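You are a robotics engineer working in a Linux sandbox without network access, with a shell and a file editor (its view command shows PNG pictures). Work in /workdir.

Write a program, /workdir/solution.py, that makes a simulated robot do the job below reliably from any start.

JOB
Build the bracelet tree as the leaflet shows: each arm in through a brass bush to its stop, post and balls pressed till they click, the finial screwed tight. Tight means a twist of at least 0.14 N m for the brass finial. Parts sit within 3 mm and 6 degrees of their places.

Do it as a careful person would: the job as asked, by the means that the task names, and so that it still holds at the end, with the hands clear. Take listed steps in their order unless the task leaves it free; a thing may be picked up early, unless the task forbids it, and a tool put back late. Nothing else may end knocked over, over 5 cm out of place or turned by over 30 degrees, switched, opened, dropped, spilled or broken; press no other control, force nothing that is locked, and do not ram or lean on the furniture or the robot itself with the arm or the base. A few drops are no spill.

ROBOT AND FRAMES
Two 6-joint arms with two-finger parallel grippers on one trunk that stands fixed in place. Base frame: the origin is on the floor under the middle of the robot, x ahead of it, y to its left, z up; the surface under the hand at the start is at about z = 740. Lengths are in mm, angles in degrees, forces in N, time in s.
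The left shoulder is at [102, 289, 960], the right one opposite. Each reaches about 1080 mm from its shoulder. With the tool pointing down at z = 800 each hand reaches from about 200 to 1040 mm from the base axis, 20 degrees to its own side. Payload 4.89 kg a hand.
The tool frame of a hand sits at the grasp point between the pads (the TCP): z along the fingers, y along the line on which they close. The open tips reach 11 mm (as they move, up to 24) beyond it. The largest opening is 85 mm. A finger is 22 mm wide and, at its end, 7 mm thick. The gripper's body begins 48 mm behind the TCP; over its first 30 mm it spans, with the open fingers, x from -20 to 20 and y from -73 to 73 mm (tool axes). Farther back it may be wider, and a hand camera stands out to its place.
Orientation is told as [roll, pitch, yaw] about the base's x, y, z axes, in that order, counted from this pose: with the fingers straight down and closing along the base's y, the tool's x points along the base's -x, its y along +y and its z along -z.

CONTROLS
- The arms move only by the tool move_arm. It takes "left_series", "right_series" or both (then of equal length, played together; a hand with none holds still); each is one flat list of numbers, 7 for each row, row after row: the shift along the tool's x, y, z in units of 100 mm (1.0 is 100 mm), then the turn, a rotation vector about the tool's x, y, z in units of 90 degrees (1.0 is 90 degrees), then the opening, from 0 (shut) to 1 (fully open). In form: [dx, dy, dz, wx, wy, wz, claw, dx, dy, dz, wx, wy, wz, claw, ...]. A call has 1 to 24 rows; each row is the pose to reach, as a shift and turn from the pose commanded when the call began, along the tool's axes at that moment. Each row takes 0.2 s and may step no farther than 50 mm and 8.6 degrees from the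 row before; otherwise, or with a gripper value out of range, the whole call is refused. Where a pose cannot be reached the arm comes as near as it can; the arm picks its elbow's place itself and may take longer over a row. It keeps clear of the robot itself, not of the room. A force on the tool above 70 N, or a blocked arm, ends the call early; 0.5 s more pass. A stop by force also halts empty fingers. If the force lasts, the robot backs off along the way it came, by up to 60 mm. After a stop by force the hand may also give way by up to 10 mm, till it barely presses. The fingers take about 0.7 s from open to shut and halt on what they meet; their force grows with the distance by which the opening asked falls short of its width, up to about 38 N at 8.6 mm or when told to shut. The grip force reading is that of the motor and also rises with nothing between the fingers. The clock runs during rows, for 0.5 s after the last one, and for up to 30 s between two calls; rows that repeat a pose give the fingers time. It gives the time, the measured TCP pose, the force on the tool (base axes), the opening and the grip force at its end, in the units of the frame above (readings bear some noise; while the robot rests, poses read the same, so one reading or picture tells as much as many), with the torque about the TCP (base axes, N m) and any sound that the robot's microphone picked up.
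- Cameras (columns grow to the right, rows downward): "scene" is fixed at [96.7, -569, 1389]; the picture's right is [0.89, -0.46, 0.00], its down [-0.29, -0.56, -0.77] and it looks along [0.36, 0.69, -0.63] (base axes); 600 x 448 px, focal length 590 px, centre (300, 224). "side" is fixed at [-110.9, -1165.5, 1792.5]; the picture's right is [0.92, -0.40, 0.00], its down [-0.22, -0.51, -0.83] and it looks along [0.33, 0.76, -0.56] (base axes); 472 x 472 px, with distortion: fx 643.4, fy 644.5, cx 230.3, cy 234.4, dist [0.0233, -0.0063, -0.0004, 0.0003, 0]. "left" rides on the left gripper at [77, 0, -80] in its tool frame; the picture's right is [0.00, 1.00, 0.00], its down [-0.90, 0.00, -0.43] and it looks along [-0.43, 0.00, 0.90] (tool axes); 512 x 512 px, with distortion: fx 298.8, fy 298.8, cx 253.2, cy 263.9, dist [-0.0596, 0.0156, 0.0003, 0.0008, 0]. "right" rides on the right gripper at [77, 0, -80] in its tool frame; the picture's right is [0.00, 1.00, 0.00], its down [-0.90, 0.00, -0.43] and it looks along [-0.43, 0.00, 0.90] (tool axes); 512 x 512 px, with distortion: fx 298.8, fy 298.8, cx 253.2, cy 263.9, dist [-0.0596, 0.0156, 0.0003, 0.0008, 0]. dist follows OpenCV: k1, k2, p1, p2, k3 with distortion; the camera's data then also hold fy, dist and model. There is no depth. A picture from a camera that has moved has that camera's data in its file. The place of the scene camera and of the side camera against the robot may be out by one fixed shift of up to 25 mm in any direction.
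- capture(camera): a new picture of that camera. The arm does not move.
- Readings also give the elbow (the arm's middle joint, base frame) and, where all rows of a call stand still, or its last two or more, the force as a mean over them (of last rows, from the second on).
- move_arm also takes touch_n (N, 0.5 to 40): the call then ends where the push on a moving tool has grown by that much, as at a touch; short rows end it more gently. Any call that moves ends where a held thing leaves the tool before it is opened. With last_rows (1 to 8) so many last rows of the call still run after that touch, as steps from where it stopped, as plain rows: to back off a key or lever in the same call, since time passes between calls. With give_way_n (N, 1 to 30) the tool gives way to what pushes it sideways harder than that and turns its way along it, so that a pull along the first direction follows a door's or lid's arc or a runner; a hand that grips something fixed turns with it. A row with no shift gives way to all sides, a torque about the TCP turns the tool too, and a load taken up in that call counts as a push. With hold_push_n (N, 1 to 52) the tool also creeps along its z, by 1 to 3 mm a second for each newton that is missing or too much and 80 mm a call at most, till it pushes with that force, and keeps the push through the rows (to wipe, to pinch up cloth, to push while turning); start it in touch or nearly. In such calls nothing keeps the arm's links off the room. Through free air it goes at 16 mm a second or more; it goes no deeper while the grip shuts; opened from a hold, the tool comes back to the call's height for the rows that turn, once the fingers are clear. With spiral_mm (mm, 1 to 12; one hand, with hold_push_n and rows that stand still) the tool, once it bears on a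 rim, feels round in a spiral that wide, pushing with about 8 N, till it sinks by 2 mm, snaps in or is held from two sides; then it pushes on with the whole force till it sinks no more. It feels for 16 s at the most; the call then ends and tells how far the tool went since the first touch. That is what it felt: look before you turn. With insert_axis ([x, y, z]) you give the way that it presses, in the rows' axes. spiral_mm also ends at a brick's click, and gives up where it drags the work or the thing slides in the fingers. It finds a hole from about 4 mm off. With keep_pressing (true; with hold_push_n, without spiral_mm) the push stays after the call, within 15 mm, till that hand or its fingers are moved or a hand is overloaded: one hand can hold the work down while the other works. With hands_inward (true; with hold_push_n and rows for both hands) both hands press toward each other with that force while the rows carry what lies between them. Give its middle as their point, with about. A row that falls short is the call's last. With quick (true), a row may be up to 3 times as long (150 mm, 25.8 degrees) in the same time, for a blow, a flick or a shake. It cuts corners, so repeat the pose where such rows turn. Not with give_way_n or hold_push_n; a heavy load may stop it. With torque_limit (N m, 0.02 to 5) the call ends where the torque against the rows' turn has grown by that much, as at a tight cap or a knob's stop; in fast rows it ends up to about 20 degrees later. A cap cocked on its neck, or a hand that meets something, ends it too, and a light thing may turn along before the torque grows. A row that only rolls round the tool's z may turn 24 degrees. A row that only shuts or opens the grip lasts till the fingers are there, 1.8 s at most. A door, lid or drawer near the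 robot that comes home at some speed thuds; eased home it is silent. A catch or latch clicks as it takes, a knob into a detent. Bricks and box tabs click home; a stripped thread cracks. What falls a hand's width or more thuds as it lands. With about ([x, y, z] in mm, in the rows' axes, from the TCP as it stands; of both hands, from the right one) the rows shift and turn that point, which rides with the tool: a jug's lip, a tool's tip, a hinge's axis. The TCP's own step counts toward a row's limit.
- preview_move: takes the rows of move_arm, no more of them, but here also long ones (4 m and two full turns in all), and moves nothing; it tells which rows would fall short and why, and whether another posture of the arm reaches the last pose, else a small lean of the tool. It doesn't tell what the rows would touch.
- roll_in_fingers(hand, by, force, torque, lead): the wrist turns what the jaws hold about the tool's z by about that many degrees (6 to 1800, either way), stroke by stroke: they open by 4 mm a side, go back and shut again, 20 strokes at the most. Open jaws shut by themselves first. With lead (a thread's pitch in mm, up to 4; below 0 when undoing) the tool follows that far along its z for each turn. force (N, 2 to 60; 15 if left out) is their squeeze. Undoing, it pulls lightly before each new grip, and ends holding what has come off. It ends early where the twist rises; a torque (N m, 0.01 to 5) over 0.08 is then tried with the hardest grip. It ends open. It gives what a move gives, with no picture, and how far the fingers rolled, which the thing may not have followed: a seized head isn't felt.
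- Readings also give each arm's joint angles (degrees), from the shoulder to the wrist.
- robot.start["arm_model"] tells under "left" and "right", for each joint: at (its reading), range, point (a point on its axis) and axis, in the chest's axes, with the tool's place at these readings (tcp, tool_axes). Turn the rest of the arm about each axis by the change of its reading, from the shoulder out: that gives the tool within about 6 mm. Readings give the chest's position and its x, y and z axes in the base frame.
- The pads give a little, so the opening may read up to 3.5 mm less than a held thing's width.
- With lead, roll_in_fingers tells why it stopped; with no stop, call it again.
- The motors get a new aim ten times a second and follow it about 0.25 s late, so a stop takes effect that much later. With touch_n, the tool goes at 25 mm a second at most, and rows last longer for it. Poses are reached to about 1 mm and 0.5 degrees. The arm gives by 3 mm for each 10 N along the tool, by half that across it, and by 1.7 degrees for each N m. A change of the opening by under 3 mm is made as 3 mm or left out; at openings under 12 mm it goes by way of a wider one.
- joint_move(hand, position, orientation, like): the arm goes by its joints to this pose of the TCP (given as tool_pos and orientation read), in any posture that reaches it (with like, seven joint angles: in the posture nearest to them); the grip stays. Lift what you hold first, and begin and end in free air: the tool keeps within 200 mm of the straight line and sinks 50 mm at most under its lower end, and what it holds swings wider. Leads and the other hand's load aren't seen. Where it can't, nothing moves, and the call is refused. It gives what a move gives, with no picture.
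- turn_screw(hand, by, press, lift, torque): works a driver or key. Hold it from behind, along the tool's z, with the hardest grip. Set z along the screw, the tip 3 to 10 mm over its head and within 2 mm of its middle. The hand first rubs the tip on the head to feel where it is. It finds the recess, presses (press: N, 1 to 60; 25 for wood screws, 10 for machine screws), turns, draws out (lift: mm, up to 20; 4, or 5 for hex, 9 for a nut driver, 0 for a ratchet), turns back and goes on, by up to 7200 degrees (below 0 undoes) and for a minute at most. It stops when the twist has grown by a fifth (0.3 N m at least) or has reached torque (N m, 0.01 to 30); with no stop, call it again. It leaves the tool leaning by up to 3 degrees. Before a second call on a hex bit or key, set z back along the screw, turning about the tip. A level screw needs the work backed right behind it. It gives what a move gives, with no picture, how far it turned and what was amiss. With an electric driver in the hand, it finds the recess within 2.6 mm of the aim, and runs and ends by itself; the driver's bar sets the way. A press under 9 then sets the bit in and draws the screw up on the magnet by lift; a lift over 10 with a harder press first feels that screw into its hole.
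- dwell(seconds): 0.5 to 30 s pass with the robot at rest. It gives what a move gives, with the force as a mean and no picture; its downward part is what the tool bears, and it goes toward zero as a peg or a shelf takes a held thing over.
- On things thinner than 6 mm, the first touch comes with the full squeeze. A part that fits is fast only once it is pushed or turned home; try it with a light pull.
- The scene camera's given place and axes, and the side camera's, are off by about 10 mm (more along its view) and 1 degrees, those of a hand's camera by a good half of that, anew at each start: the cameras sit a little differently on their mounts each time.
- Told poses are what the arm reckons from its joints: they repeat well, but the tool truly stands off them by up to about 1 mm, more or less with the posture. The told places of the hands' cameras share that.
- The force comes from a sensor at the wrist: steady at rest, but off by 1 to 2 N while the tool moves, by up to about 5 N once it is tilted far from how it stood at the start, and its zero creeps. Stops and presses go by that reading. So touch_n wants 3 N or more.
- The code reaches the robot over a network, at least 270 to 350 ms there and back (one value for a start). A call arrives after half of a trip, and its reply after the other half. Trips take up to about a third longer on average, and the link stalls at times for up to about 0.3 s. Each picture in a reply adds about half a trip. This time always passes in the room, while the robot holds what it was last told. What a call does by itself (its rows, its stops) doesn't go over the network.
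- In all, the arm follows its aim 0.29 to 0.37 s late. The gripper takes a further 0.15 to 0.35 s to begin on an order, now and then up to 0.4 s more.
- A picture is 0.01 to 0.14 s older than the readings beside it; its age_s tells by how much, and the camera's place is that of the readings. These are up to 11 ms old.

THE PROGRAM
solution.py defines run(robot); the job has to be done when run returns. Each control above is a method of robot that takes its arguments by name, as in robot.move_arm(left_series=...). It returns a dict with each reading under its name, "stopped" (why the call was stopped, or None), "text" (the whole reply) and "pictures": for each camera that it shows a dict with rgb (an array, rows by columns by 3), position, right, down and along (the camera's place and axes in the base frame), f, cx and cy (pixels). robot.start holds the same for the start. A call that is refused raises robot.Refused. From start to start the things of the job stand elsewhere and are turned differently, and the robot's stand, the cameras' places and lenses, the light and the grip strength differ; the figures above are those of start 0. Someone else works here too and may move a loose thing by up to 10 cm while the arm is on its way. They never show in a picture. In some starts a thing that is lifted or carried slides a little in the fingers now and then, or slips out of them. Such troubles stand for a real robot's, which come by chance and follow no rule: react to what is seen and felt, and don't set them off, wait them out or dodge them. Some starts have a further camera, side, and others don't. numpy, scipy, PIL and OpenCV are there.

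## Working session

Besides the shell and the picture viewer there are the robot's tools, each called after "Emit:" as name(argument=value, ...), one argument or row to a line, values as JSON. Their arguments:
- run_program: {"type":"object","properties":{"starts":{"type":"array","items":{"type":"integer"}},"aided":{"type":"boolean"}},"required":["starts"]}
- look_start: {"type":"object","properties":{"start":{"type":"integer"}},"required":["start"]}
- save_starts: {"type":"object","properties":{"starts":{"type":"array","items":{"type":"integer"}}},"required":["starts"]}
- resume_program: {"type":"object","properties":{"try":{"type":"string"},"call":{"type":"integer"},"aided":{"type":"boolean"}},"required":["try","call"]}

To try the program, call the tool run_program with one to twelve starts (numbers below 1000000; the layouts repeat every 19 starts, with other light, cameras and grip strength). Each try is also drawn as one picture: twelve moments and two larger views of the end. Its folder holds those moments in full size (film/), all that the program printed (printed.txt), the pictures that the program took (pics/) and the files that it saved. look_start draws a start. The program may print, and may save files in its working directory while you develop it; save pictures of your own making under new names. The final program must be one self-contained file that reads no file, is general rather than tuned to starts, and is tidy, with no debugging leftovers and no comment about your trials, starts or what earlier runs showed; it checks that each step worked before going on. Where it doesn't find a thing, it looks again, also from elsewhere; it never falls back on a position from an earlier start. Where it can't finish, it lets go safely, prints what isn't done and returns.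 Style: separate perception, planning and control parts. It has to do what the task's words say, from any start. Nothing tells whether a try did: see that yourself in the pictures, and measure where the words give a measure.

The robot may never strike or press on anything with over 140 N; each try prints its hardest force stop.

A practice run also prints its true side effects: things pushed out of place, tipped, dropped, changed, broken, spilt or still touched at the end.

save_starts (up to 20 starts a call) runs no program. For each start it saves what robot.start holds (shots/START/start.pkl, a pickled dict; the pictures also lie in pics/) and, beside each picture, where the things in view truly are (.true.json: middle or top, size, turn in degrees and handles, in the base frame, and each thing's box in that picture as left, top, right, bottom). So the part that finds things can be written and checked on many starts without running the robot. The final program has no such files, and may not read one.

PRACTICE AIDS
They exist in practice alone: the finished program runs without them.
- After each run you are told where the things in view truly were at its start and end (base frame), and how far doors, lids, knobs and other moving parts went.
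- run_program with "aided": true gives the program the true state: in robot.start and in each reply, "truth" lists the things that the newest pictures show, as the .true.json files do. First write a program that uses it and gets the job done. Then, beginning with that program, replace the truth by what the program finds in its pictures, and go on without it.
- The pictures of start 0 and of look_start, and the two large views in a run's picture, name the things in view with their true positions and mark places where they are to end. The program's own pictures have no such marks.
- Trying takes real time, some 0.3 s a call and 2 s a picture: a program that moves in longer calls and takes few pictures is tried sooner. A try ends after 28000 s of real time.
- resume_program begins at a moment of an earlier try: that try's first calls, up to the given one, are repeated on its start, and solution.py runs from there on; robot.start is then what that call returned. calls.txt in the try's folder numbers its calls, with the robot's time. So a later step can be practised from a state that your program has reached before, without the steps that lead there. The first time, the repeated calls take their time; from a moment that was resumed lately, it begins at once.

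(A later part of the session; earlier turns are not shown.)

View /workdir/v/ends_036.png

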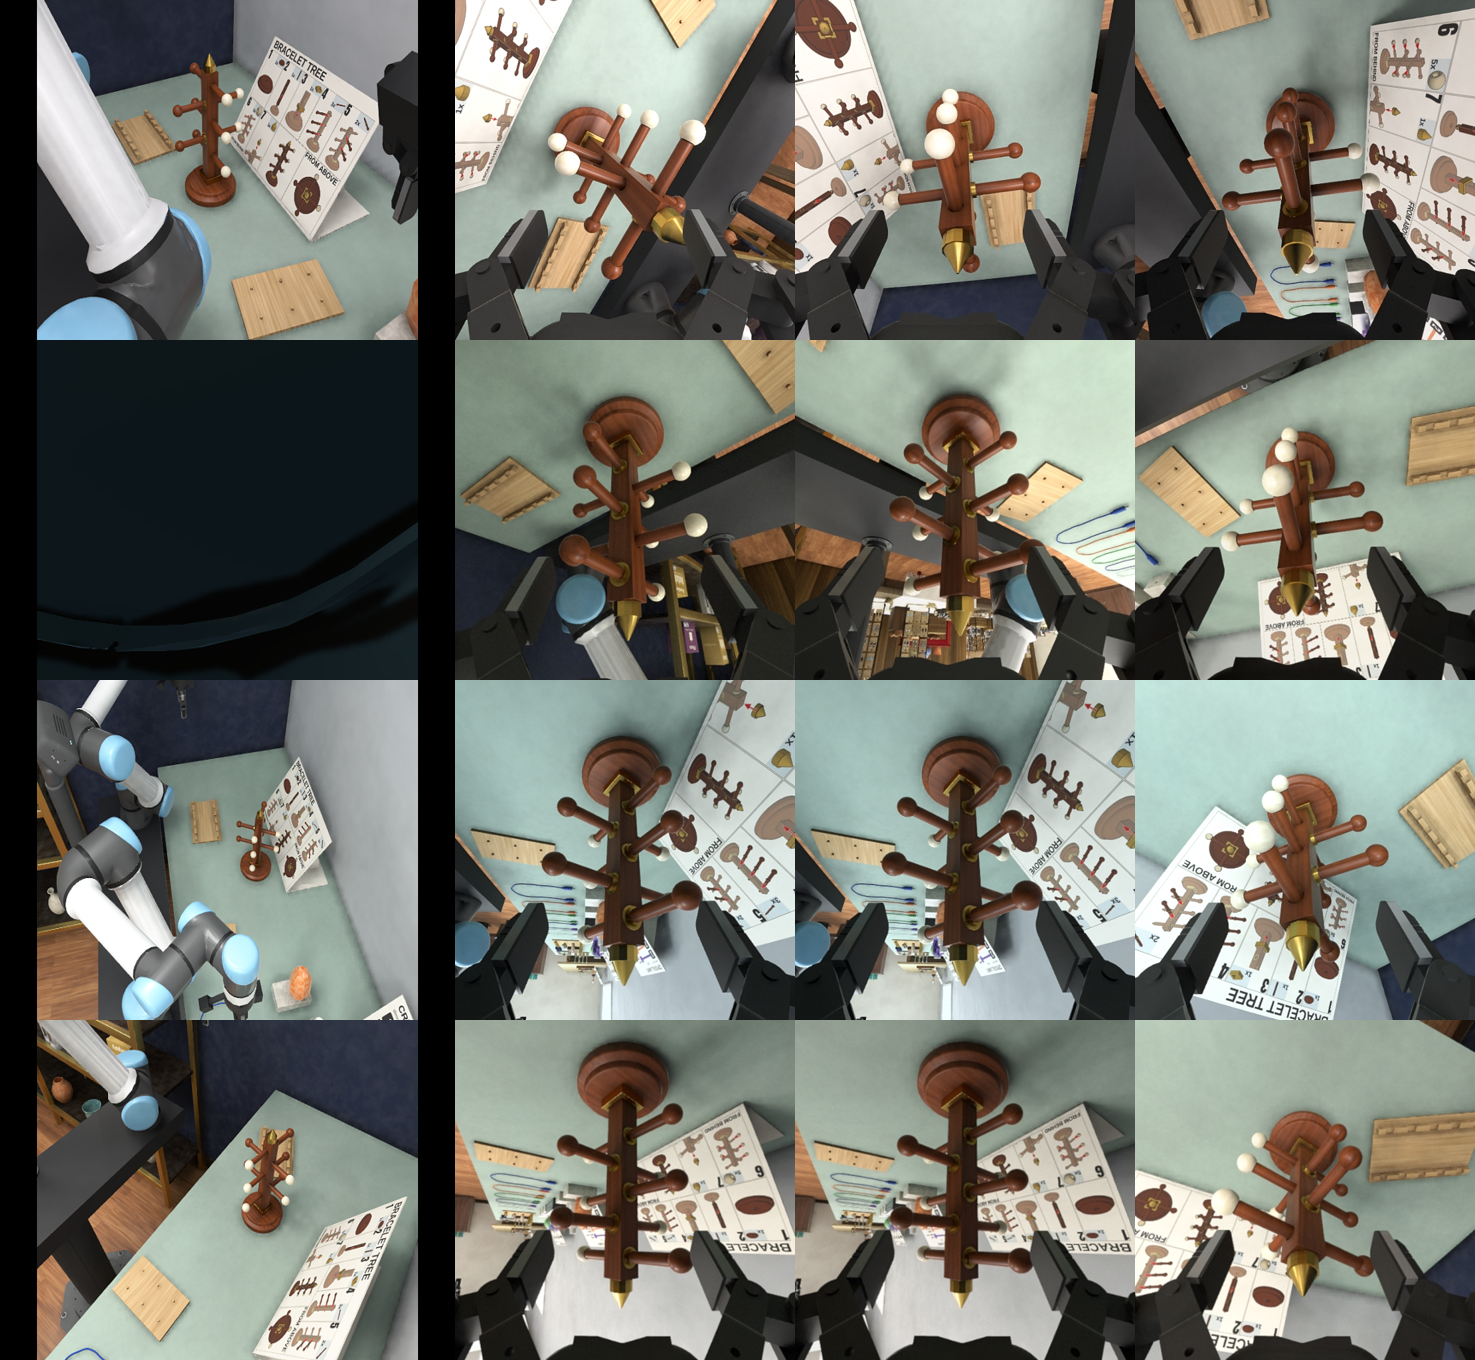

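```bash
cd /workdir && grep -n -i "park" src/*.py; grep -n '"scene"\|"side"' src/*.py; cat runs/036_start113/pics/000_scene.json | head -c 600; echo; sed -n 260,620p src/70_job.py
```

```text
src/50_planning.py:224:    def parking(self, limb):
src/50_planning.py:271:        links = other.kinematics.link_solids(other.kinematics.inverse(self.parking(other)))
src/60_control.py:233:    def park(self, hand):
src/60_control.py:234:        self.travel(hand, self.world.parking(hand))
src/60_control.py:247:            self.park(other)
src/65_sight.py:40:            self.motion.park(self.world.other(hand))
src/65_sight.py:106:        self.motion.park(self.world.other(hand))
src/65_sight.py:155:        self.motion.park(self.world.other(hand))
src/65_sight.py:188:            self.motion.park(hand)
src/65_sight.py:263:        self.motion.park(watcher)
src/65_sight.py:281:        self.motion.park(self.world.other(hand))
src/65_sight.py:294:        self.motion.park(self.world.other(hand))
src/70_job.py:161:                self.motion.park(hand)
src/70_job.py:564:            self.motion.park(hand)
{"position": [135.8, -623.8, 1429.2], "right": [0.9288, -0.3706, 0.0], "down": [-0.2666, -0.668, -0.6948], "along": [0.2575, 0.6453, -0.7192], "f": 615.4, "cx": 300.0, "cy": 224.0, "age_s": 0.037}

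    def reach_top(self, hand, side, lean, opening):
        """Takes the hand over the post's top. Returns the tool pose that grips it."""
        above = shifted(at_top(self.post.pose, side, lean), Z * HOVER)
        self.motion.approach(hand, above, 52)
        self.sight.locate(self.post, Z * POST_HEIGHT, [hand.look()])
        hand.set_opening(opening)
        grasp = at_top(self.post.pose, side, lean)
        hand.way_out = [shifted(grasp, Z * HOVER)]
        hand.glide(shifted(grasp, Z * 45))
        return grasp

    def press_post(self):
        """Presses on the post's top with the finger tips, one on each side of the stud."""
        hand, side, lean = choose_top_grasp(self.world, self.tree, 0)
        hand.settle(shifted(self.reach_top(hand, side, lean, 14), Z * (tip_reach(14) + 4)))
        clicks = self.link.clicks
        hand.feed(-Z, 50, 2, 70)
        if self.link.clicks == clicks:
            raise Setback("the post didn't click")
        self.fastened.add(self.post)
        hand.withdraw()

    def fit_collar(self):
        post, top = self.post, POST_HEIGHT
        if any(part.shape is COLLAR for part in self.tree):
            return
        rise = top + STUD_LENGTH + 16
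        hand = self.take(COLLAR, self.hands, [post.pose @ seat for seat in QUARTERS], rise, post)
        home = self.line_up(hand, post, self.best_seat(hand, post, QUARTERS, rise), Z * rise,
                            Z * top, ORIGIN)
        collar, seat = hand.load, nearest_seat(post.pose, hand.load)
        with self.at_seat(hand, seat):
            hand.settle(shifted(home, Z * (top + 4)))
            if hand.feed(-Z, 14, 2, 4) > 4:
                raise Setback("the collar met the top of the post")
            if hand.slide(shifted(home, Z * 4), 5):
                hand.feed(-Z, 8, 1.5, 2.5)
            if hand.position[2] - home[2, 3] > 4:
                raise Setback("the collar sticks on the post")
            hand.ease_off()
            hand.way_out = [backed(hand.aim, 70)]
        collar.pose = seat
        hand.let_go(collar, post)
        hand.withdraw()

    def face(self, index, hand, task):
        """Turns the tree on the table, where that is needed, for a task at an arm's face. Returns
        the hand that is to work on the knob's side: the given one if it can."""
        holes = [hole for hole in HOLES if hole[0] is HOLES[index][0]]
        for knob_hand, wanted in itertools.product((hand, self.world.other(hand)),
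                                                   (holes, [HOLES[index]])):
            turn = choose_bearing(self.world, self.tree, wanted, knob_hand, task)
            if turn is not None:
                parts = math.ceil(abs(turn) / 130) if abs(turn) > 4 else 0
                for _ in range(parts):
                    self.turn_tree(turn / parts)
                return knob_hand
        raise Setback("the hands can't reach the tree from any side")

    def turn_tree(self, turn):
        post = self.post
        hand, side, lean = choose_top_grasp(self.world, self.tree, turn)
        grasp = self.reach_top(hand, side, lean, 52)
        if not hand.glide(grasp, 5, touch_n=6):
            raise Setback("the fingers met something at the top of the post")
        hand.settle(grasp)
        hand.clamp(POST_SIDE)
        start, hold = post.pose, inverse(hand.pose) @ post.pose
        held = inverse(start) @ hand.aim
        angles = np.linspace(0, turn, 2 + int(abs(turn) / 2.5))
        try:
            hand.follow([start @ upright(ORIGIN, angle) @ held for angle in [*angles, turn]])
        finally:
            post.pose = stood_up(hand.pose @ hold, Z * POST_HEIGHT)
            hand.way_out = [shifted(hand.pose, Z * HOVER)]
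        hand.ease_off()
        hand.set_opening(52)
        hand.withdraw()

    def fit_arm(self, index):
        if index not in self.arms:
            self.insert_arm(index)
        self.push_home(index)

    def insert_arm(self, index):
        post, (normal, height), hand = self.post, HOLES[index], self.taker(ARM)
        if not hand.load:
            hand = self.face(index, hand, INSERTING)
        arm, way = self.take(ARM, [hand]).load, self.seat(index)[:3, 2]
        roll = leaning(azimuth_of(way), 0) @ arm.offset[:3, 0]
        seat = inverse(post.pose) @ pose(place(post.pose, Z * height), axes(way, roll))
        outside = PIN_TIP + POST_SIDE / 2
        home = self.line_up(hand, post, seat, -way * (outside + 18),
                            Z * height + normal * POST_SIDE / 2, Z * SHOULDER)
        way = self.seat(index)[:3, 2]
        hand.way_out = [shifted(home, -way * (outside + 25))]
        hand.settle(shifted(home, -way * (outside + 3)))
        with self.at_seat(hand):
            if hand.feed(way, 20, 2.5, 3) > 3:
                raise Setback("the arm met the rim of its bush")
            if not hand.slide(shifted(home, -way * (outside - ARM_DEPTH)), 3):
                raise Setback("the arm sticks in its bush")
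            hand.way_out = [shifted(hand.aim, up * Z - back * way)
                            for up, back in ((38, 8), (45, 50))]
        self.arms[index] = arm
        hand.let_go(arm, post)

    def push_home(self, index):
        """Pushes an arm by its knob till its ring meets the bush."""
        hand, arm, seat = self.knob_hand(index), self.arms[index], self.seat(index)
        way = seat[:3, 2]
        out = max((seat[:3, 3] - arm.position) @ way, 0)
        home = pushing(place(seat, KNOB * Z) - 3 * Z, way)
        self.motion.approach(hand, shifted(home, -way * (out + 22)), 0)
        hand.way_out = [shifted(home, -way * 35)]
        if hand.glide(shifted(home, -way * 4), 3, touch_n=4):
            hand.feed(way, 9, 1.1, 1.8)
        short = (home[:3, 3] - hand.position) @ way
        if short > 4:
            arm.pose = shifted(seat, -way * short)
            raise Setback("an arm doesn't go to its stop")
        arm.pose = seat
        hand.withdraw()

    def fit_ball(self, index):
        if index not in self.balls:
            self.set_ball(index)
        if self.balls[index] not in self.fastened:
            self.squeeze_ball(index)

    def set_ball(self, index):
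        """One hand holds the arm by its knob, and the other presses a ball on its pin. The ball is
        fetched last, if the holding arm leaves room for that."""
        arm, presser = self.arms[index], self.taker(BALL)
        holder, ball, grasp = self.world.other(presser), presser.load, None
        if not ball:
            holder = self.face(index, holder, PRESSING)
            presser = self.world.other(holder)
            ball, _, grasp = self.choose(Errand(self.world, BALL, [presser]))
            if not self.world.apart(presser, [grasp, shifted(grasp, Z * HOVER)],
                                    clamping(self.seat(index))):
                ball = self.take(BALL, [presser]).load
        if separation(arm.pose, self.seat(index))[0] > 3:
            self.push_home(index)
        self.hold_knob(holder, index)
        self.sight.find_pin(presser, arm)
        if not presser.load and not self.pick(presser, ball, grasp):
            raise Setback("the ball isn't where it is looked for")
        self.bring_ball(presser, arm)
        self.press_ball(holder, presser, arm)
        self.balls[index], ball.pose = ball, ball_seat(arm.pose)
        presser.let_go(ball, arm)
        presser.withdraw()
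        holder.feed(arm.pose[:3, 2], 12, 1, 2.5)
        holder.ease_off()
        arm.pose = self.seat(index)
        holder.set_opening(44)
        holder.withdraw()

    def bring_ball(self, hand, arm):
        """Takes the held ball low over the table, up before an arm's pin, and measures it there."""
        before = pressing(arm.pose, 60)
        for drop in np.arange(before[2, 3] - hand.position[2], 20, -25):
            if self.world.low_way(hand, shifted(before, -Z * drop)):
                with contextlib.suppress(Blocked):
                    self.motion.travel(hand, shifted(before, -Z * drop))
                break
        self.motion.travel(hand, pressing(arm.pose, 32))
        if not self.sight.sees(hand, hand.load, [3, 3, 3, 0, 0, 0]):
            raise Setback("the ball isn't seen in the hand")

    def press_ball(self, holder, presser, arm):
        ball, seat, way = presser.load, ball_seat(arm.pose), -arm.pose[:3, 2]
        home, held_at = seating(ball, seat), holder.position

        def gap():
            return (home[:3, 3] - presser.position + holder.position - held_at) @ way

        presser.way_out = [shifted(home, -way * 45)]
        presser.settle(shifted(home, -way * 13))
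        with self.at_seat(presser, shifted(seat, -way * 3)):
            presser.feed(way, 9, 1.5, 2.5)
            if gap() > 6:
                presser.feed(way, 6, 1.2, 3.5)
            if gap() > 6:
                raise Setback("the ball met the pin off its hole")
            if press_together(holder, presser, way, 30):
                self.fastened.add(ball)
            elif gap() > 4:
                raise Setback("the ball sticks on the pin")

    def hold_knob(self, hand, index):
        """Grips an arm by its drooping knob and holds it level, just short of its stop."""
        self.motion.approach(hand, backed(clamping(drooping(self.seat(index))), 60), 44)
        self.sight.locate(self.post, Z * HOLES[index][1], [hand.look()])
        seat = self.seat(index)
        grasp, level = clamping(drooping(seat)), seat @ pose(-Z)
        hand.way_out = [backed(grasp, 60)]
        if not hand.glide(grasp, 5, touch_n=6):
            raise Setback("the fingers met something at the knob")
        unloaded = hand.rest()
        hand.clamp(2 * KNOB_RADIUS)
        hand.settle(clamping(level))
        hand.give_way(unloaded)
        self.arms[index].pose = level

    def squeeze_ball(self, index):
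        """Presses a ball that sits on its pin home with the tips of the shut fingers, which can
        push harder than a grip holds."""
        ball, holder = self.balls[index], self.knob_hand(index)
        presser, way = self.world.other(holder), self.seat(index)[:3, 2]
        self.motion.approach(presser, pressing(self.seat(index), 50), 44)
        if not self.sight.sees(presser, ball, [3, 3, 6, 0, 0, 0]):
            del self.balls[index]
            ball.fall()
            raise Setback("the ball fell off its pin")
        seat = self.seat(index) @ pose(-2 * Z)
        knob_end = poking(place(seat, (KNOB - KNOB_RADIUS) * Z), way)
        ball_end = poking(place(seat, (PIN_TIP + BALL_RADIUS) * Z), -way)
        for hand, end, out in ((holder, knob_end, -way), (presser, ball_end, way)):
            self.motion.approach(hand, shifted(end, out * 30), 0)
            hand.way_out = [shifted(end, out * 40)]
            hand.settle(shifted(end, out * 12))
        holder.feed(way, 12, 2, 3)
        presser.feed(-way, 16, 1.5, 2.5)
        if not press_together(holder, presser, -way, 55):
            raise Setback("the ball didn't click")
        self.fastened.add(ball)
        presser.withdraw()
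        holder.feed(way, 8, 1, 2.5)
        holder.withdraw()

    def check_arms(self):
        """Measures the arms against the post, and pushes home those short of their stop."""
        for indices in ((0, 1, 2), (3, 4)):
            gaps = self.sight.arm_gaps(self.knob_hand(indices[0]), self.post,
                                       [self.arms[index] for index in indices],
                                       [self.balls[index] for index in indices])
            short = {index: gap for index, gap in zip(indices, gaps) if gap > 1.6}
            for index, gap in short.items():
                self.arms[index].pose = self.seat(index) @ pose(-Z * gap)
            for index in short:
                self.face(index, self.knob_hand(index), PUSHING)
                self.push_home(index)
            if short:
                raise Setback("arms had slid back from their stops")

    def fit_finial(self):
        post, finial = self.post, self.finial
        if finial not in self.fastened:
            self.screw_finial(self.loosen_finial() if finial.carrier is post else self.set_finial())
        gap = self.sight.finial_gap(post, finial)
        if gap is None or gap > 3:
            self.fastened.discard(finial)
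        if gap is None:
            finial.fall()
            raise Setback("the finial fell off the stud")
        if finial not in self.fastened:
            raise Setback("the finial isn't screwed down")

    def screw_finial(self, hand):
        """The last twist may turn the tree on the table, so it is then found anew."""
        self.post.astray = True
        if hand.screw(TIGHT, THREAD_LEAD):
            self.fastened.add(self.finial)
        self.finial.pose = self.post.pose @ pose(Z * POST_HEIGHT)
        hand.way_out = [shifted(hand.pose, Z * 90)]
        self.sight.find_tree(self.tree)

    def set_finial(self):
        """Sets the finial on the stud. Returns the hand that grips it."""
        post, finial, top, rise = self.post, self.finial, Z * POST_HEIGHT, STUD_LENGTH + 16
        seats = [upright(top, angle) for angle in range(0, 360, 20)]
        hand = self.take(FINIAL, self.hands, [post.pose @ seat for seat in seats], rise, post)

        def roll(seat):
            joints = hand.kinematics.inverse(post.pose @ seat @ inverse(finial.offset))
            return 180 if joints is None else abs(joints[5])

        seat = self.best_seat(hand, post, seats, rise, lambda seat: -roll(seat) / 10)
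        home = self.line_up(hand, post, seat, Z * rise, top, ORIGIN)
        with self.at_seat(hand, post.pose @ pose(top + Z * (STUD_LENGTH - 2))):
            hand.settle(shifted(home, Z * (STUD_LENGTH + 2)))
            if hand.feed(-Z, 8, 1, 3) < 3:
                raise Setback("the finial didn't meet the stud")
        gripped, hand.load = hand.load, None
        finial.attach(post)
        return hand if gripped else self.loosen_finial()

    def loosen_finial(self):
        """Undoes a finial that isn't down by a turn. Returns the hand that grips it."""
        hand, side, lean = choose_top_grasp(self.world, self.tree, 0, leans=(0,))
        grasp = self.reach_top(hand, side, lean, OPENING[FINIAL])
        grasp[2, 3] = self.finial.position[2] + FINIAL_GRIP
        hand.settle(grasp)
        hand.roll(by=-360, lead=-THREAD_LEAD)
        hand.clamp(FINIAL.width)
        hand.feed(-Z, 6, 1, 3)
        return hand

    def finish(self):
        self.check_arms()
        for hand in self.hands:
            self.motion.park(hand)


def run(robot):
    assembly = Assembly(robot)
    steps = assembly.steps()
    try:
        while steps:
            assembly.attempt(steps[0][1])
            steps.pop(0)
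    except Setback:
        assembly.give_up()
        print("not done:", "; ".join(name for name, _ in steps))
    else:
        print("the bracelet tree is built")
```

```bash
cd /workdir && wc -l src/*.py && sed -n 1,330p src/50_planning.py
```

```text
   449 src/10_geometry.py
   180 src/20_camera.py
   211 src/30_measure.py
   258 src/40_finding.py
   701 src/50_planning.py
   266 src/60_control.py
   300 src/65_sight.py
   578 src/70_job.py
  2943 total


# ----------------------------------------------------------------------------------------------
# Planning: clearance and paths
# ----------------------------------------------------------------------------------------------

STAND = (box((10, 0, 397), (320, 1120, 800)) + rod((-60, 0, 790), (-60, 0, 1750), 70)
         + rod((-40, 0, 1400), (-40, 0, 1750), 125))
HOME_JOINTS = np.array([0, 0, 110, 110, 90, 0])
TABLE_TOP = box((1000, 0, TABLE - 200), (2000, 4000, 400))


def _link_spheres():
    """Spheres that fill an arm's links: weights of the skeleton's points, and radii."""
    weights, radii = [], []
    for first, count, radius in ((1, 6, 62), (2, 2, 72), (3, 8, 60), (4, 4, 60), (5, 4, 54)):
        for share in np.linspace(0, 1, count):
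            weights.append((1 - share) * np.eye(7)[first] + share * np.eye(7)[first + 1])
            radii.append(radius)
    return np.array(weights), np.array(radii)


def _segment_distance(points, a, b):
    way = (b - a)[:, None]
    offsets = points - a[:, None]
    share = np.clip((offsets * way).sum(-1) / (way * way).sum(-1), 0, 1)
    return norm(offsets - share[..., None] * way)


class Planner:
    """Clearance and paths of one arm among obstacles, given what is fixed to its tool."""

    LINK_WEIGHTS, LINK_RADII = _link_spheres()
    LEVERS = np.radians([750, 750, 600, 380, 300, 160])
    GROUP, FAR, ROOM, SELF_MARGIN = 8, 45.0, 26.0, 22.0

    def __init__(self, limb, carried, obstacles):
        self.kinematics, self.barred, self.obstacles = limb.kinematics, limb.barred, obstacles
        spheres = carried.spheres()
        self.spheres = np.pad(spheres, ((0, -len(spheres) % self.GROUP), (0, 0)), "edge")
        self.radii = np.concatenate([self.LINK_RADII, self.spheres[:, 3]])
        self.behind = np.pad(self.spheres[:, 2] < -95, (len(self.LINK_RADII), 0), constant_values=1)
        self.work = Solids()

    def working_at(self, work):
        """This planner, with solids that nothing behind the gripper's palm may come near."""
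        planner = copy.copy(self)
        planner.work = work
        return planner

    def clearance(self, joints):
        """The least gap (mm) for each row of joint angles; FAR at the most."""
        tools, skeleton = self.kinematics.forward(joints)
        hand = self.spheres[:, :3] @ tools[:, :3, :3].transpose(0, 2, 1) + tools[:, None, :3, 3]
        points = np.concatenate([self.LINK_WEIGHTS @ skeleton, hand], 1)
        groups = points.reshape(len(points), -1, self.GROUP, 3)
        radii = self.radii.reshape(-1, self.GROUP)
        centres = groups.mean(2)
        bounds = (norm(groups - centres[:, :, None]) + radii).max(2)
        rough = self.obstacles.distance(centres.reshape(-1, 3)).reshape(-1, *bounds.shape) - bounds
        solid, row, group = np.nonzero(rough < self.FAR)
        gaps = np.full(len(points), self.FAR)
        fine = self.obstacles[solid].distance(groups[row, group]) - radii[group]
        np.minimum.at(gaps, row, fine.min(1))
        if len(self.work):
            nearest = self.work.distance(points[:, self.behind].reshape(-1, 3)).min(0)
            nearest = nearest.reshape(len(gaps), -1) - self.radii[self.behind]
            gaps = np.minimum(gaps, nearest.min(1))
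        for barred in self.barred:
            gaps = np.minimum(gaps, self.length(joints, barred) - 30)
        return np.where(self._own_gap(hand, skeleton) < self.SELF_MARGIN, -self.FAR, gaps)

    def _own_gap(self, hand, skeleton):
        shoulder = skeleton[:, 0]
        links = [(shoulder - 165 * Z, shoulder + 30 * Z, 72), (shoulder, skeleton[:, 1], 70),
                 (skeleton[:, 1], skeleton[:, 2], 52), (skeleton[:, 3], skeleton[:, 4], 42)]
        return np.min([(_segment_distance(hand, a, b) - self.spheres[:, 3]).min(1) - radius
                       for a, b, radius in links], 0)

    def ease(self, tools, tight=()):
        """How easily the arm takes all these tool poses: the least gap in mm, or less near a
        joint's limit. Below zero where it can't. Tight poses are meant to be near the table."""
        joints = []
        for tool in [*tools, *tight]:
            joints.append(self.kinematics.inverse(tool))
            if not self.kinematics.allows(joints[-1]):
                return -math.inf
        spare = np.minimum(joints - self.kinematics.LOW, self.kinematics.HIGH - joints).min()
        gaps = self.clearance(np.array(joints))
        gaps[len(tools):] *= 8
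        return min(gaps.min(), 12 + spare)

    def follows(self, tools, margin):
        """Whether the arm passes through these tool poses smoothly and with that much room."""
        if self.ease(tools) < margin:
            return False
        joints = [self.kinematics.inverse(tool) for tool in tools]
        return np.abs(np.diff(joints, axis=0)).max() < 18

    @classmethod
    def length(cls, a, b):
        return norm((b - a) * cls.LEVERS)

    def _reach(self, a, b, margin):
        """The last free joint angles on the way from a to b; b itself if all are free."""
        steps = np.linspace(a, b, 2 + int(self.length(a, b) / 12))
        for first in range(1, len(steps), 16):
            blocked = np.flatnonzero(self.clearance(steps[first:first + 16]) < margin)
            if len(blocked):
                return steps[max(first + blocked[0] - 2, 0)]
        return b

    def _connect(self, start, goal, margin, random):
        trees = [[[start]], [[goal]]]
        for attempt in range(240):
            aim = start + random.random() * (goal - start) - np.array([0, 8, 8, 0, 0, 0])
            aim += random.normal(size=6) * (10 + attempt / 6) * np.array([1, 0.6, 0.7, 1, 1, 1.5])
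            aim = np.clip(aim, self.kinematics.LOW, self.kinematics.HIGH)
            branches = []
            for tree in trees[::1 if attempt % 2 else -1]:
                nearest = min(tree, key=lambda branch: self.length(branch[-1], aim))
                aim = self._reach(nearest[-1], aim, margin)
                branches.append(nearest + [aim])
                tree.append(branches[-1])
            if branches[0][-1] is branches[1][-1]:
                joined = branches[0] + branches[1][-2::-1]
                return joined if joined[0] is start else joined[::-1]
        return None

    def _shortened(self, corners, margin):
        corners = [q for a, b in zip(corners, corners[1:])
                   for q in np.linspace(a, b, 3, endpoint=False)] + corners[-1:]
        kept, index = corners[:1], 0
        while index < len(corners) - 1:
            index = next((i for i in range(len(corners) - 1, index + 1, -1)
                          if self._reach(kept[-1], corners[i], margin) is corners[i]), index + 1)
            kept.append(corners[index])
        return kept

    def _way_clear(self, joints, random):
        """Corners of a short way from these joint angles out to where there is room."""
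        corners = [joints]
        for _ in range(4):
            gap = self.clearance(corners[-1][None])[0]
            if gap > self.ROOM:
                break
            aims = corners[-1] + 36 * unit(random.normal(size=(60, 6))) / self.LEVERS
            aims = np.clip(aims, self.kinematics.LOW, self.kinematics.HIGH)
            gaps = np.array([self.clearance(q) for q in np.linspace(corners[-1], aims, 4)[1:]])
            gains = (gaps[-1] - gap) * (gaps.min(0) > gap - 0.5)
            if gains.max() < 2:
                break
            corners.append(aims[gains.argmax()])
        return corners

    def path(self, start, tool, random):
        """Tool poses from the start's joint angles to a tool pose, or None if no way is found."""
        goal = self.kinematics.inverse(tool)
        if not self.kinematics.allows(goal):
            return None
        ends = self.clearance(np.array([start, goal]))
        if ends[1] < 0:
            return None
        if self._reach(start, goal, np.clip(ends.min() - 1.5, 5, self.ROOM)) is goal:
            return self._poses([start, goal])
        out, back = self._way_clear(start, random), self._way_clear(goal, random)
        ends = self.clearance(np.array([out[-1], back[-1]]))
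        for wanted in (self.ROOM, self.ROOM / 2):
            margin = max(min(wanted, ends.min() - 1.5), 2)
            corners = [out[-1], back[-1]]
            if self._reach(*corners, margin) is not back[-1]:
                corners = self._connect(*corners, margin, random)
            if corners:
                corners = self._shortened(self._shortened(corners, margin)[::-1], margin)
                return self._poses(out[:-1] + corners[::-1] + back[-2::-1])
        return None

    def _poses(self, corners):
        poses = []
        for a, b in zip(corners, corners[1:]):
            for count in itertools.count(1 + int(self.length(a, b) / 80)):
                leg = self.kinematics.forward(np.linspace(a, b, count + 1))[0]
                shift = norm(np.diff(leg[:, :3, 3], axis=0)).max()
                turn = norm(rotation_vector(leg[:-1, :3, :3].transpose(0, 2, 1) @ leg[1:, :3, :3]))
                if shift < 36 and turn.max() < 6.5:
                    break
            poses += [*leg[1:], leg[-1]]
        return poses


class World:
    """The room, the parts and both arms, as far as they are known.

    furniture: the walls and what stands on the table, as solids.
    bumps: where the finger tips were when they met something unforeseen."""

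    def __init__(self, limbs):
        self.limbs, self.parts, self.bumps = limbs, [], []
        self.room, self.furniture, self.litter_height = None, Solids(), 35.0

    def other(self, limb):
        return next(other for other in self.limbs if other is not limb)

    def loose(self, shape):
        return [part for part in self.parts if part.shape is shape and part.carrier is None]

    def part_solids(self, without=()):
        return union(part.solids for part in self.parts if part not in without)

    def obstacles(self, without=(), low=False):
        """The room and the parts. Unless the move is a low one, what litters the table too."""
        litter = Solids() if low else TABLE_TOP.at(pose((260, 0, self.litter_height)))
        return STAND + TABLE_TOP + litter + self.furniture + self.part_solids(without)

    @contextlib.contextmanager
    def keeping_above(self, height):
        """For a while, free moves stay that high over the whole table."""
        usual, self.litter_height = self.litter_height, height
        try:
            yield
        finally:
            self.litter_height = usual

    def parking(self, limb):
        """The tool pose at which an arm stands aside."""
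        planner = Planner(limb, gripper_solids(85), self.obstacles([limb.load]))
        tools = [pose((x, limb.kinematics.side * y, 1170), leaning(0, 0))
                 for x, y in ((330, 560), (330, 480), (340, 400), (360, 330), (380, 260))]
        return max(tools, key=lambda tool: min(planner.ease([tool]), 22))

    def planner(self, limb, low=False):
        """For a free move of an arm as it is now."""
        carried, other = gripper_solids(round(limb.opening)), self.other(limb).solids
        if limb.load:
            carried += limb.load.shape.solids.at(limb.load.offset)
        obstacles = self.obstacles([limb.load], low) + other[:4].grown(25) + other[4:]
        return Planner(limb, carried, obstacles)

    def low_way(self, limb, goal):
        """Tool poses that take a held ball to a goal no higher than need be, since one that falls
        from high up rolls out of reach. None where no such way is free, or no ball is held."""
        if not limb.load or limb.load.shape is not BALL:
            return None
        start, pivot, planner = limb.pose, limb.load.offset[:3, 3], self.planner(limb, low=True)
        swing = wrap(azimuth_of(goal[:3, 1]) - azimuth_of(start[:3, 1]))
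        for rise, turn in itertools.product((0, 20, 45), (swing, wrap(swing + 360, 720))):
            first, last = (shifted(tool, Z * rise) for tool in (start, goal))
            poses = [*line(start, first, 24), *swinging(first, last, pivot, turn),
                     *line(last, goal, 24)]
            if planner.follows([start, *poses], 10):
                return poses
        return None

    def way(self, limb, goal, random):
        """Tool poses that lead to a goal; none if no way is found. A ball takes the lowest way."""
        count = 8 if limb.load and limb.load.shape is BALL else 1
        ways = (self.planner(limb).path(limb.joints, goal, random) for _ in range(count))
        return self.low_way(limb, goal) or min(
            filter(None, ways), key=lambda way: np.array(way)[:, 2, 3].max(), default=[])

    def apart(self, limb, tools, others_tool):
        """Whether an arm at these tool poses stays well away from the other one at its own."""
        kinematics = self.other(limb).kinematics
        solids = (kinematics.link_solids(kinematics.inverse(others_tool))
                  + gripper_solids(44).at(others_tool))
        return Planner(limb, gripper_solids(85), solids.grown(30)).ease(tools) > 10

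    def close_planner(self, limb, opening, without):
        """For a gripper's work at some parts, while the other arm stands aside."""
        other = self.other(limb)
        links = other.kinematics.link_solids(other.kinematics.inverse(self.parking(other)))
        obstacles = self.obstacles(without, low=True) + links.grown(30)
        work = union(part.solids for part in without if part and part.carrier not in self.limbs)
        return Planner(limb, gripper_solids(opening), obstacles).working_at(work)

    def subject(self, part, doubt, pivot=None, focus=1000.0):
        return Subject(part.shape, part.pose, doubt, self.part_solids([part]), pivot, focus)


# ----------------------------------------------------------------------------------------------
# Planning: where to look from
# ----------------------------------------------------------------------------------------------


def looking(target, distance, azimuth, elevation, roll=0.0):
    """The tool pose whose camera looks at the target along the azimuth, down by the elevation."""
    along = rotation(elevation * heading(azimuth + 90)) @ heading(azimuth)
    matrix = axes(along, heading(azimuth + 90)) @ rotation(Z * roll)
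    return pose(target - distance * along, matrix) @ inverse(CAMERA_MOUNT)


def first_within_reach(planner, tools, margin=22):
    return next((tool for tool in tools if planner.ease([tool]) > margin), None)


def in_travel_order(planner, joints, tools):
    left, ordered = [(planner.kinematics.inverse(tool), tool) for tool in tools], []
    while left:
        joints, tool = left.pop(np.argmin([planner.length(joints, q) for q, _ in left]))
        ordered.append(tool)
    return ordered


def survey_poses(planner, limb):
    """High views that cover the table on an arm's side and in the middle."""
    side, tools = limb.kinematics.side, []
    for x, y, azimuth, elevation in ((430, 620, 80, 54), (640, 660, 55, 47), (700, 440, 22, 55),
                                     (420, 280, -15, 85), (400, 0, 10, 85), (700, 0, -25, 58),
                                     (700, 220, 0, 58)):
        target = np.array([x, side * y, TABLE])
        tools.append(first_within_reach(planner, (
            looking(target, distance, side * (azimuth - swing), elevation - drop)
            for drop in (0, 10) for swing in (0, 25, -25) for distance in (490, 540, 590))))
    return [tool for tool in tools if tool is not None]


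def calibration_poses(planner, limb, leaflet, count=6):
    """Close views of the leaflet that differ as much as can be in direction and roll."""
    facing = azimuth_of(-leaflet[:3, 2])
    options = [first_within_reach(planner, (
        looking(leaflet[:3, 3], distance, facing + swing, elevation, roll)
        for distance in (300, 360, 420, 480, 540)))
        for swing in (0, -16, 16, -32, 32) for elevation in (50, 35, 62) for roll in (0, -65, 65)]
    options = [tool for tool in options if tool is not None]
    chosen = options[:1]
    while len(chosen) < min(count, len(options)):
        chosen.append(max(options, key=lambda tool: min(
            angle_between(tool[:3, 2], other[:3, 2]) + 0.3 * separation(tool, other)[1]
            for other in chosen)))
    return in_travel_order(planner, limb.joints, chosen)
```

```bash
cd /workdir && sed -n 1,60p dev/lib.py; grep -n "class Kinematics" -A95 src/10_geometry.py; sed -n 1,80p dev/mock.py
```

```text
import glob,os,sys
os.chdir('/workdir/v')
for _f in sorted(glob.glob('/workdir/src/*.py'))+['/workdir/dev/hooks.py']: exec(compile(open(_f).read(),_f,'exec'))
os.chdir("/workdir"); measure=_measure
def sheet(ims,out='v/a.png',W=1500):
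    x=y=h=0;P=[]
    for i in ims:
        if x+i.width>W: x=0;y+=h;h=0
        P.append((x,y));x+=i.width;h=max(h,i.height)
    S=Image.new('RGB',(W,y+h))
    for i,p in zip(ims,P): S.paste(i,p)
    S.save(out)
def bias(shape,at,views,others=Solids()):
    B={}
    for v in views:
        e=Edges(shape,at,v,others)
        if not len(e.points): continue
        o,w=_pick(*e.search(v,4),np.zeros(len(e.points)),2.0)
        for i,oo,ww,g in zip(e.index,o,w,norm(e.gradient)):
            B.setdefault(int(i),[]).append(oo/g if ww>.3 else np.nan)
    return {i:(len(b),round(float(np.mean(np.isfinite(b))),2),round(float(np.nanmedian(b)),2),round(float(np.nanstd(b)),2)) for i,b in sorted(B.items()) if np.isfinite(b).any()}
import json
def pic_view(A,run,name):
    j=json.load(open(f'{run}/pics/{name}.json')); h=A.hands[HANDS.index(name.split('_')[1])]
    told=told_camera_pose(j); tool=told@inverse(CAMERA_MOUNT)
    robot=gripper_solids(85).at(tool)+h.kinematics.link_solids(h.kinematics.inverse(tool))
    return View(h.camera,told,robot,np.array(Image.open(f'{run}/pics/{name}.png').convert('RGB')))
363:class Kinematics:
364-    """One six-joint arm, elbow up and wrist unflipped. Joint angles are in degrees."""
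365-
366-    UPPER, FORE, OFFSET, WRIST, TOOL = 425.0, 392.0, 134.0, 100.0, 242.0
367-    LOW = np.array([-100, -60, 18, 15, 22, -168])
368-    HIGH = np.array([100, 90, 157.5, 215, 143, 168])
369-
370-    def __init__(self, base):
371-        self.base = np.asarray(base, float)
372-        self.side = math.copysign(1, base[1])
373-
374-    def inverse(self, tool):
375-        """Joint angles for a tool pose, or None where it is out of reach."""
376-        z, back = tool[:3, 2], -tool[:3, 0]
377-        wrist = tool[:3, 3] - self.TOOL * z - self.base
378-        radius = math.hypot(wrist[0], wrist[1])
379-        if radius <= self.OFFSET:
380-            return None
381-        azimuth = azimuth_of(wrist) + self.side * math.degrees(math.asin(self.OFFSET / radius))
382-        out, lateral = heading(azimuth), heading(azimuth + 90)
383-        link = unit(np.cross(z, lateral))
384-        joint = wrist - self.WRIST * link
385-        u, v = joint @ out, joint[2]
386-        cosine = (u * u + v * v - self.UPPER ** 2 - self.FORE ** 2) / (2 * self.UPPER * self.FORE)
387-        if abs(cosine) > 1:
388-            return None
389-        elbow = math.acos(cosine)
390-        shoulder = math.atan2(u, v) - math.atan2(self.FORE * math.sin(elbow),
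391-                                                 self.UPPER + self.FORE * cosine)
392-        pitch = shoulder + elbow + math.atan2(link[2], link @ out)
393-        roll = -self.side * math.atan2(np.cross(link, back) @ z, link @ back)
394-        swing = math.acos(np.clip(-self.side * (z @ lateral), -1, 1))
395-        return np.array([-self.side * azimuth, *np.degrees([shoulder, elbow, pitch, swing, roll])])
396-
397-    def allows(self, q):
398-        return q is not None and bool(np.all((q >= self.LOW) & (q <= self.HIGH)))
399-
400-    def forward(self, q):
401-        """Tool poses and skeleton points for rows of joint angles.
402-
403-        The points: shoulder, upper arm's start and end, forearm's start and end, and the middles
404-        of the last two wrist joints."""
405-        q = np.radians(np.atleast_2d(q)).T[..., None]
406-        out = X * np.cos(q[0]) - self.side * Y * np.sin(q[0])
407-        lateral = np.cross(Z, out)
408-        inward = -self.side * self.OFFSET * lateral
409-        elbow = self.base + self.UPPER * (out * np.sin(q[1]) + Z * np.cos(q[1]))
410-        end = elbow + self.FORE * (out * np.sin(q[1] + q[2]) + Z * np.cos(q[1] + q[2]))
411-        link = out * np.cos(q[1] + q[2] - q[3]) - Z * np.sin(q[1] + q[2] - q[3])
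412-        wrist = end + inward + self.WRIST * link
413-        z = np.sin(q[4]) * np.cross(lateral, link) - self.side * np.cos(q[4]) * lateral
414-        x = self.side * np.sin(q[5]) * np.cross(z, link) - np.cos(q[5]) * link
415-        tools = np.tile(np.eye(4), (len(z), 1, 1))
416-        tools[:, :3] = np.stack([x, np.cross(z, x), z, wrist + self.TOOL * z], -1)
417-        shoulder = np.broadcast_to(self.base, out.shape)
418-        return tools, np.stack([shoulder, shoulder + inward, elbow + inward, elbow, end,
419-                                end + inward, wrist], 1)
420-
421-    def link_solids(self, q):
422-        """Base, shoulder, upper arm, elbow, forearm and two wrist links, in this order."""
423-        p = self.forward(q)[1][0]
424-
425-        def housing(a, b, radius):
426-            way = unit(b - a)
427-            return rod(a - radius * way, b + radius * way, radius)
428-
429-        return (rod(p[0] - 165 * Z, p[0] + 70 * Z, 72) + housing(p[0], p[1], 63)
430-                + rod(p[1], p[2], 50) + housing(p[2], p[3], 62) + rod(p[3], p[4], 42)
431-                + housing(p[4], p[5], 45) + housing(p[5], p[6], 45))
432-
433-
434-class Limb:
435-    """What is known of one arm: joint angles, the tool's pose, the opening, the held part, and
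436-    joint angles that it has turned out not to reach."""
437-
438-    def __init__(self, name, base):
439-        self.name, self.kinematics, self.barred = name, Kinematics(base), []
440-        self.joints, self.pose, self.opening, self.load = np.zeros(6), np.eye(4), 0.0, None
441-
442-    @property
443-    def position(self):
444-        return self.pose[:3, 3]
445-
446-    @property
447-    def solids(self):
448-        gripper = gripper_solids(round(self.opening)).at(self.pose)
449-        return self.kinematics.link_solids(self.joints) + gripper
"""python3 dev/mock.py LAYOUTS [seed]: kinematic mock of the job after the survey"""
import glob,os,sys,pickle,time,traceback
for _f in sorted(glob.glob('/workdir/src/*.py')): exec(compile(open(_f).read(),_f,'exec'))
np.set_printoptions(precision=1,suppress=True,linewidth=200)
SH={s.name:s for s in KIT}
V=int(os.environ.get('V',0))
def furniture_of(L):
    F=Solids(*L['room']); return F[:4]+leaflet_solids(L['leaflet'])+F[6:]
class Refused(Exception): pass
class Robot:
    Refused=Refused
    def __init__(s,L):
        s.kin={'left':Kinematics((60,420,960)),'right':Kinematics((60,-420,960))}
        s.pose=dict(zip(HANDS,L['hands'])); s.open={h:85. for h in HANDS}; s.t=0; s.calls=0; s.worst={}; s.A=None; s.carry=[]; s.heard=''
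        pic=dict(f=298.8,cx=253.2,cy=263.9,rgb=np.zeros((512,512,3),np.uint8))
        s.start={**s.reply(),'chest position':[0,0,0],'arm_model':{h:{'point':[s.kin[h].base]} for h in HANDS},'pictures':{h:pic for h in HANDS}}
    def reply(s,**k):
        r=dict(stopped=None,text='',heard=s.heard); s.heard=''; s.calls+=1; s.t+=0.9
        for h in HANDS:
            p=s.pose[h]; q=s.kin[h].inverse(p)
            r.update({h+'_tool_pos':p[:3,3],h+'_orientation':Rotation.from_matrix(p[:3,:3]@leaning(0,0).T).as_euler('xyz',degrees=True),
              h+'_joint angles':np.insert(q,2,0),h+'_opening':s.open[h],h+'_ft_force':[0,0,0]})
        return {**r,**k}
    def poses(s,h,series):
        rows=np.reshape(series,(-1,7)); assert len(rows)<=24
        P=[s.pose[h]@pose(r[:3]*100,rotation(r[3:6]*90)) for r in rows]
        for a,b in zip([s.pose[h]]+P,P):
            d,an=separation(a,b); assert d<50 and an<8.6,(d,an)
        return P,rows[-1,6]
    def note(s,k,v):
        if v<s.worst.get(k,(99,))[0]: s.worst[k]=(round(float(v)),s.step,s.where())
    def where(s):
        return '/'.join([f.name for f in traceback.extract_stack() if f.filename.endswith('70_job.py')][-2:])
    def check(s,h,P):
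        W=s.A.world; hand=s.A.hands[HANDS.index(h)]; other=W.other(hand); K=s.kin[h]
        Q=[K.inverse(p) for p in P]
        for q in Q:
            assert q is not None,'unreachable'
            s.note('limit',min((q-K.LOW).min(),(K.HIGH-q).min())+20)
        Q=np.array(Q); G=gripper_solids(round(s.open[h]))
        parts=W.part_solids([hand.load,other.load]); os_=other.solids+(other.load.solids if other.load else Solids())
        far=Solids(pose((0,0,-1e4)),[1,1,1],BOX,[0])
        def mk(carried,obst):
            p=Planner(hand,carried,obst); p.barred=[]; p.SELF_MARGIN=-1e9; return p
        s.note('links-parts',mk(G,far).working_at(parts).clearance(Q).min())
        s.note('room',mk(G+(hand.load.shape.solids.at(hand.load.offset) if hand.load else Solids()),W.furniture+STAND).clearance(Q).min())
        s.note('other',mk(G,os_).clearance(Q).min())
        s.note('table',min(G.at(p).bottom for p in P)-TABLE+20)
        if len(s.A.tree)>1 and s.A.post.carrier is None:
            pl=mk(G[0:5],union(p.solids for p in s.A.tree)); s.note('palm-tree',pl.clearance(Q).min())
    def move_arm(s,**a):
        n=0
        for h in HANDS:
            if h+'_series' in a:
                P,claw=s.poses(h,a[h+'_series']); s.check(h,P); s.pose[h]=P[-1]; n=len(P)
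                hand=s.A.hands[HANDS.index(h)]
                s.open[h]=claw*85 if claw>0 or not hand.load else hand.load.shape.width
                if claw==0 and s.grip.get(h): s.open[h]=s.grip[h]
                if claw>0: s.grip[h]=0
                if hand.load and not hand.way_out and s.slips and s.rng.random()<s.slips.get(hand.load.shape.name,0) and hand.position[2]>800:
                    s.open[h]=0; s.grip[h]=0; drop(s,hand.load)
        s.t+=0.2*n
        for h in HANDS:
            hand=s.A.hands[HANDS.index(h)]
            if h+'_series' in a and hand.load and hand.load.shape is BALL and not hand.way_out: s.carry+=[(hand.load.offset[:3,3]@p[2,:3]+p[2,3]-752) for p in P]
        return s.reply()
    def preview_move(s,**a): return s.reply()
    def dwell(s,seconds): return s.reply()
    def roll_in_fingers(s,**a): s.open[a['hand']]=36; s.grip[a['hand']]=0; return s.reply(stopped='twist')
    def capture(s,camera):
        c=s.pose[camera]@CAMERA_MOUNT; s.pics+=1
        return s.reply(pictures={camera:dict(position=c[:3,3],along=c[:3,2],right=c[:3,0],rgb=None)})
def free_pose(R,part,centre,reach,tilt=0,keep=False):
    W=R.A.world
    for k in range(3000):
        at=upright(ORIGIN,R.rng.uniform(0,360))@pose(ORIGIN,RESTING[part.shape].pose[:3,:3])
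        if keep: at=pose(ORIGIN,part.pose[:3,:3])
        at=pose(ORIGIN,rotation(tilt*heading(R.rng.uniform(0,360) if part.shape is not COLLAR else azimuth_of(at[:3,0]))))@at
        at=shifted(at,(centre+(reach+k/15)*R.rng.random()**.5*heading(R.rng.uniform(0,360)))*(1,1,0)-place(at,part.shape.middle))
        at=shifted(at,Z*(TABLE-part.shape.solids.at(at).bottom)); pts=part.shape.solids.at(at).spheres()
```

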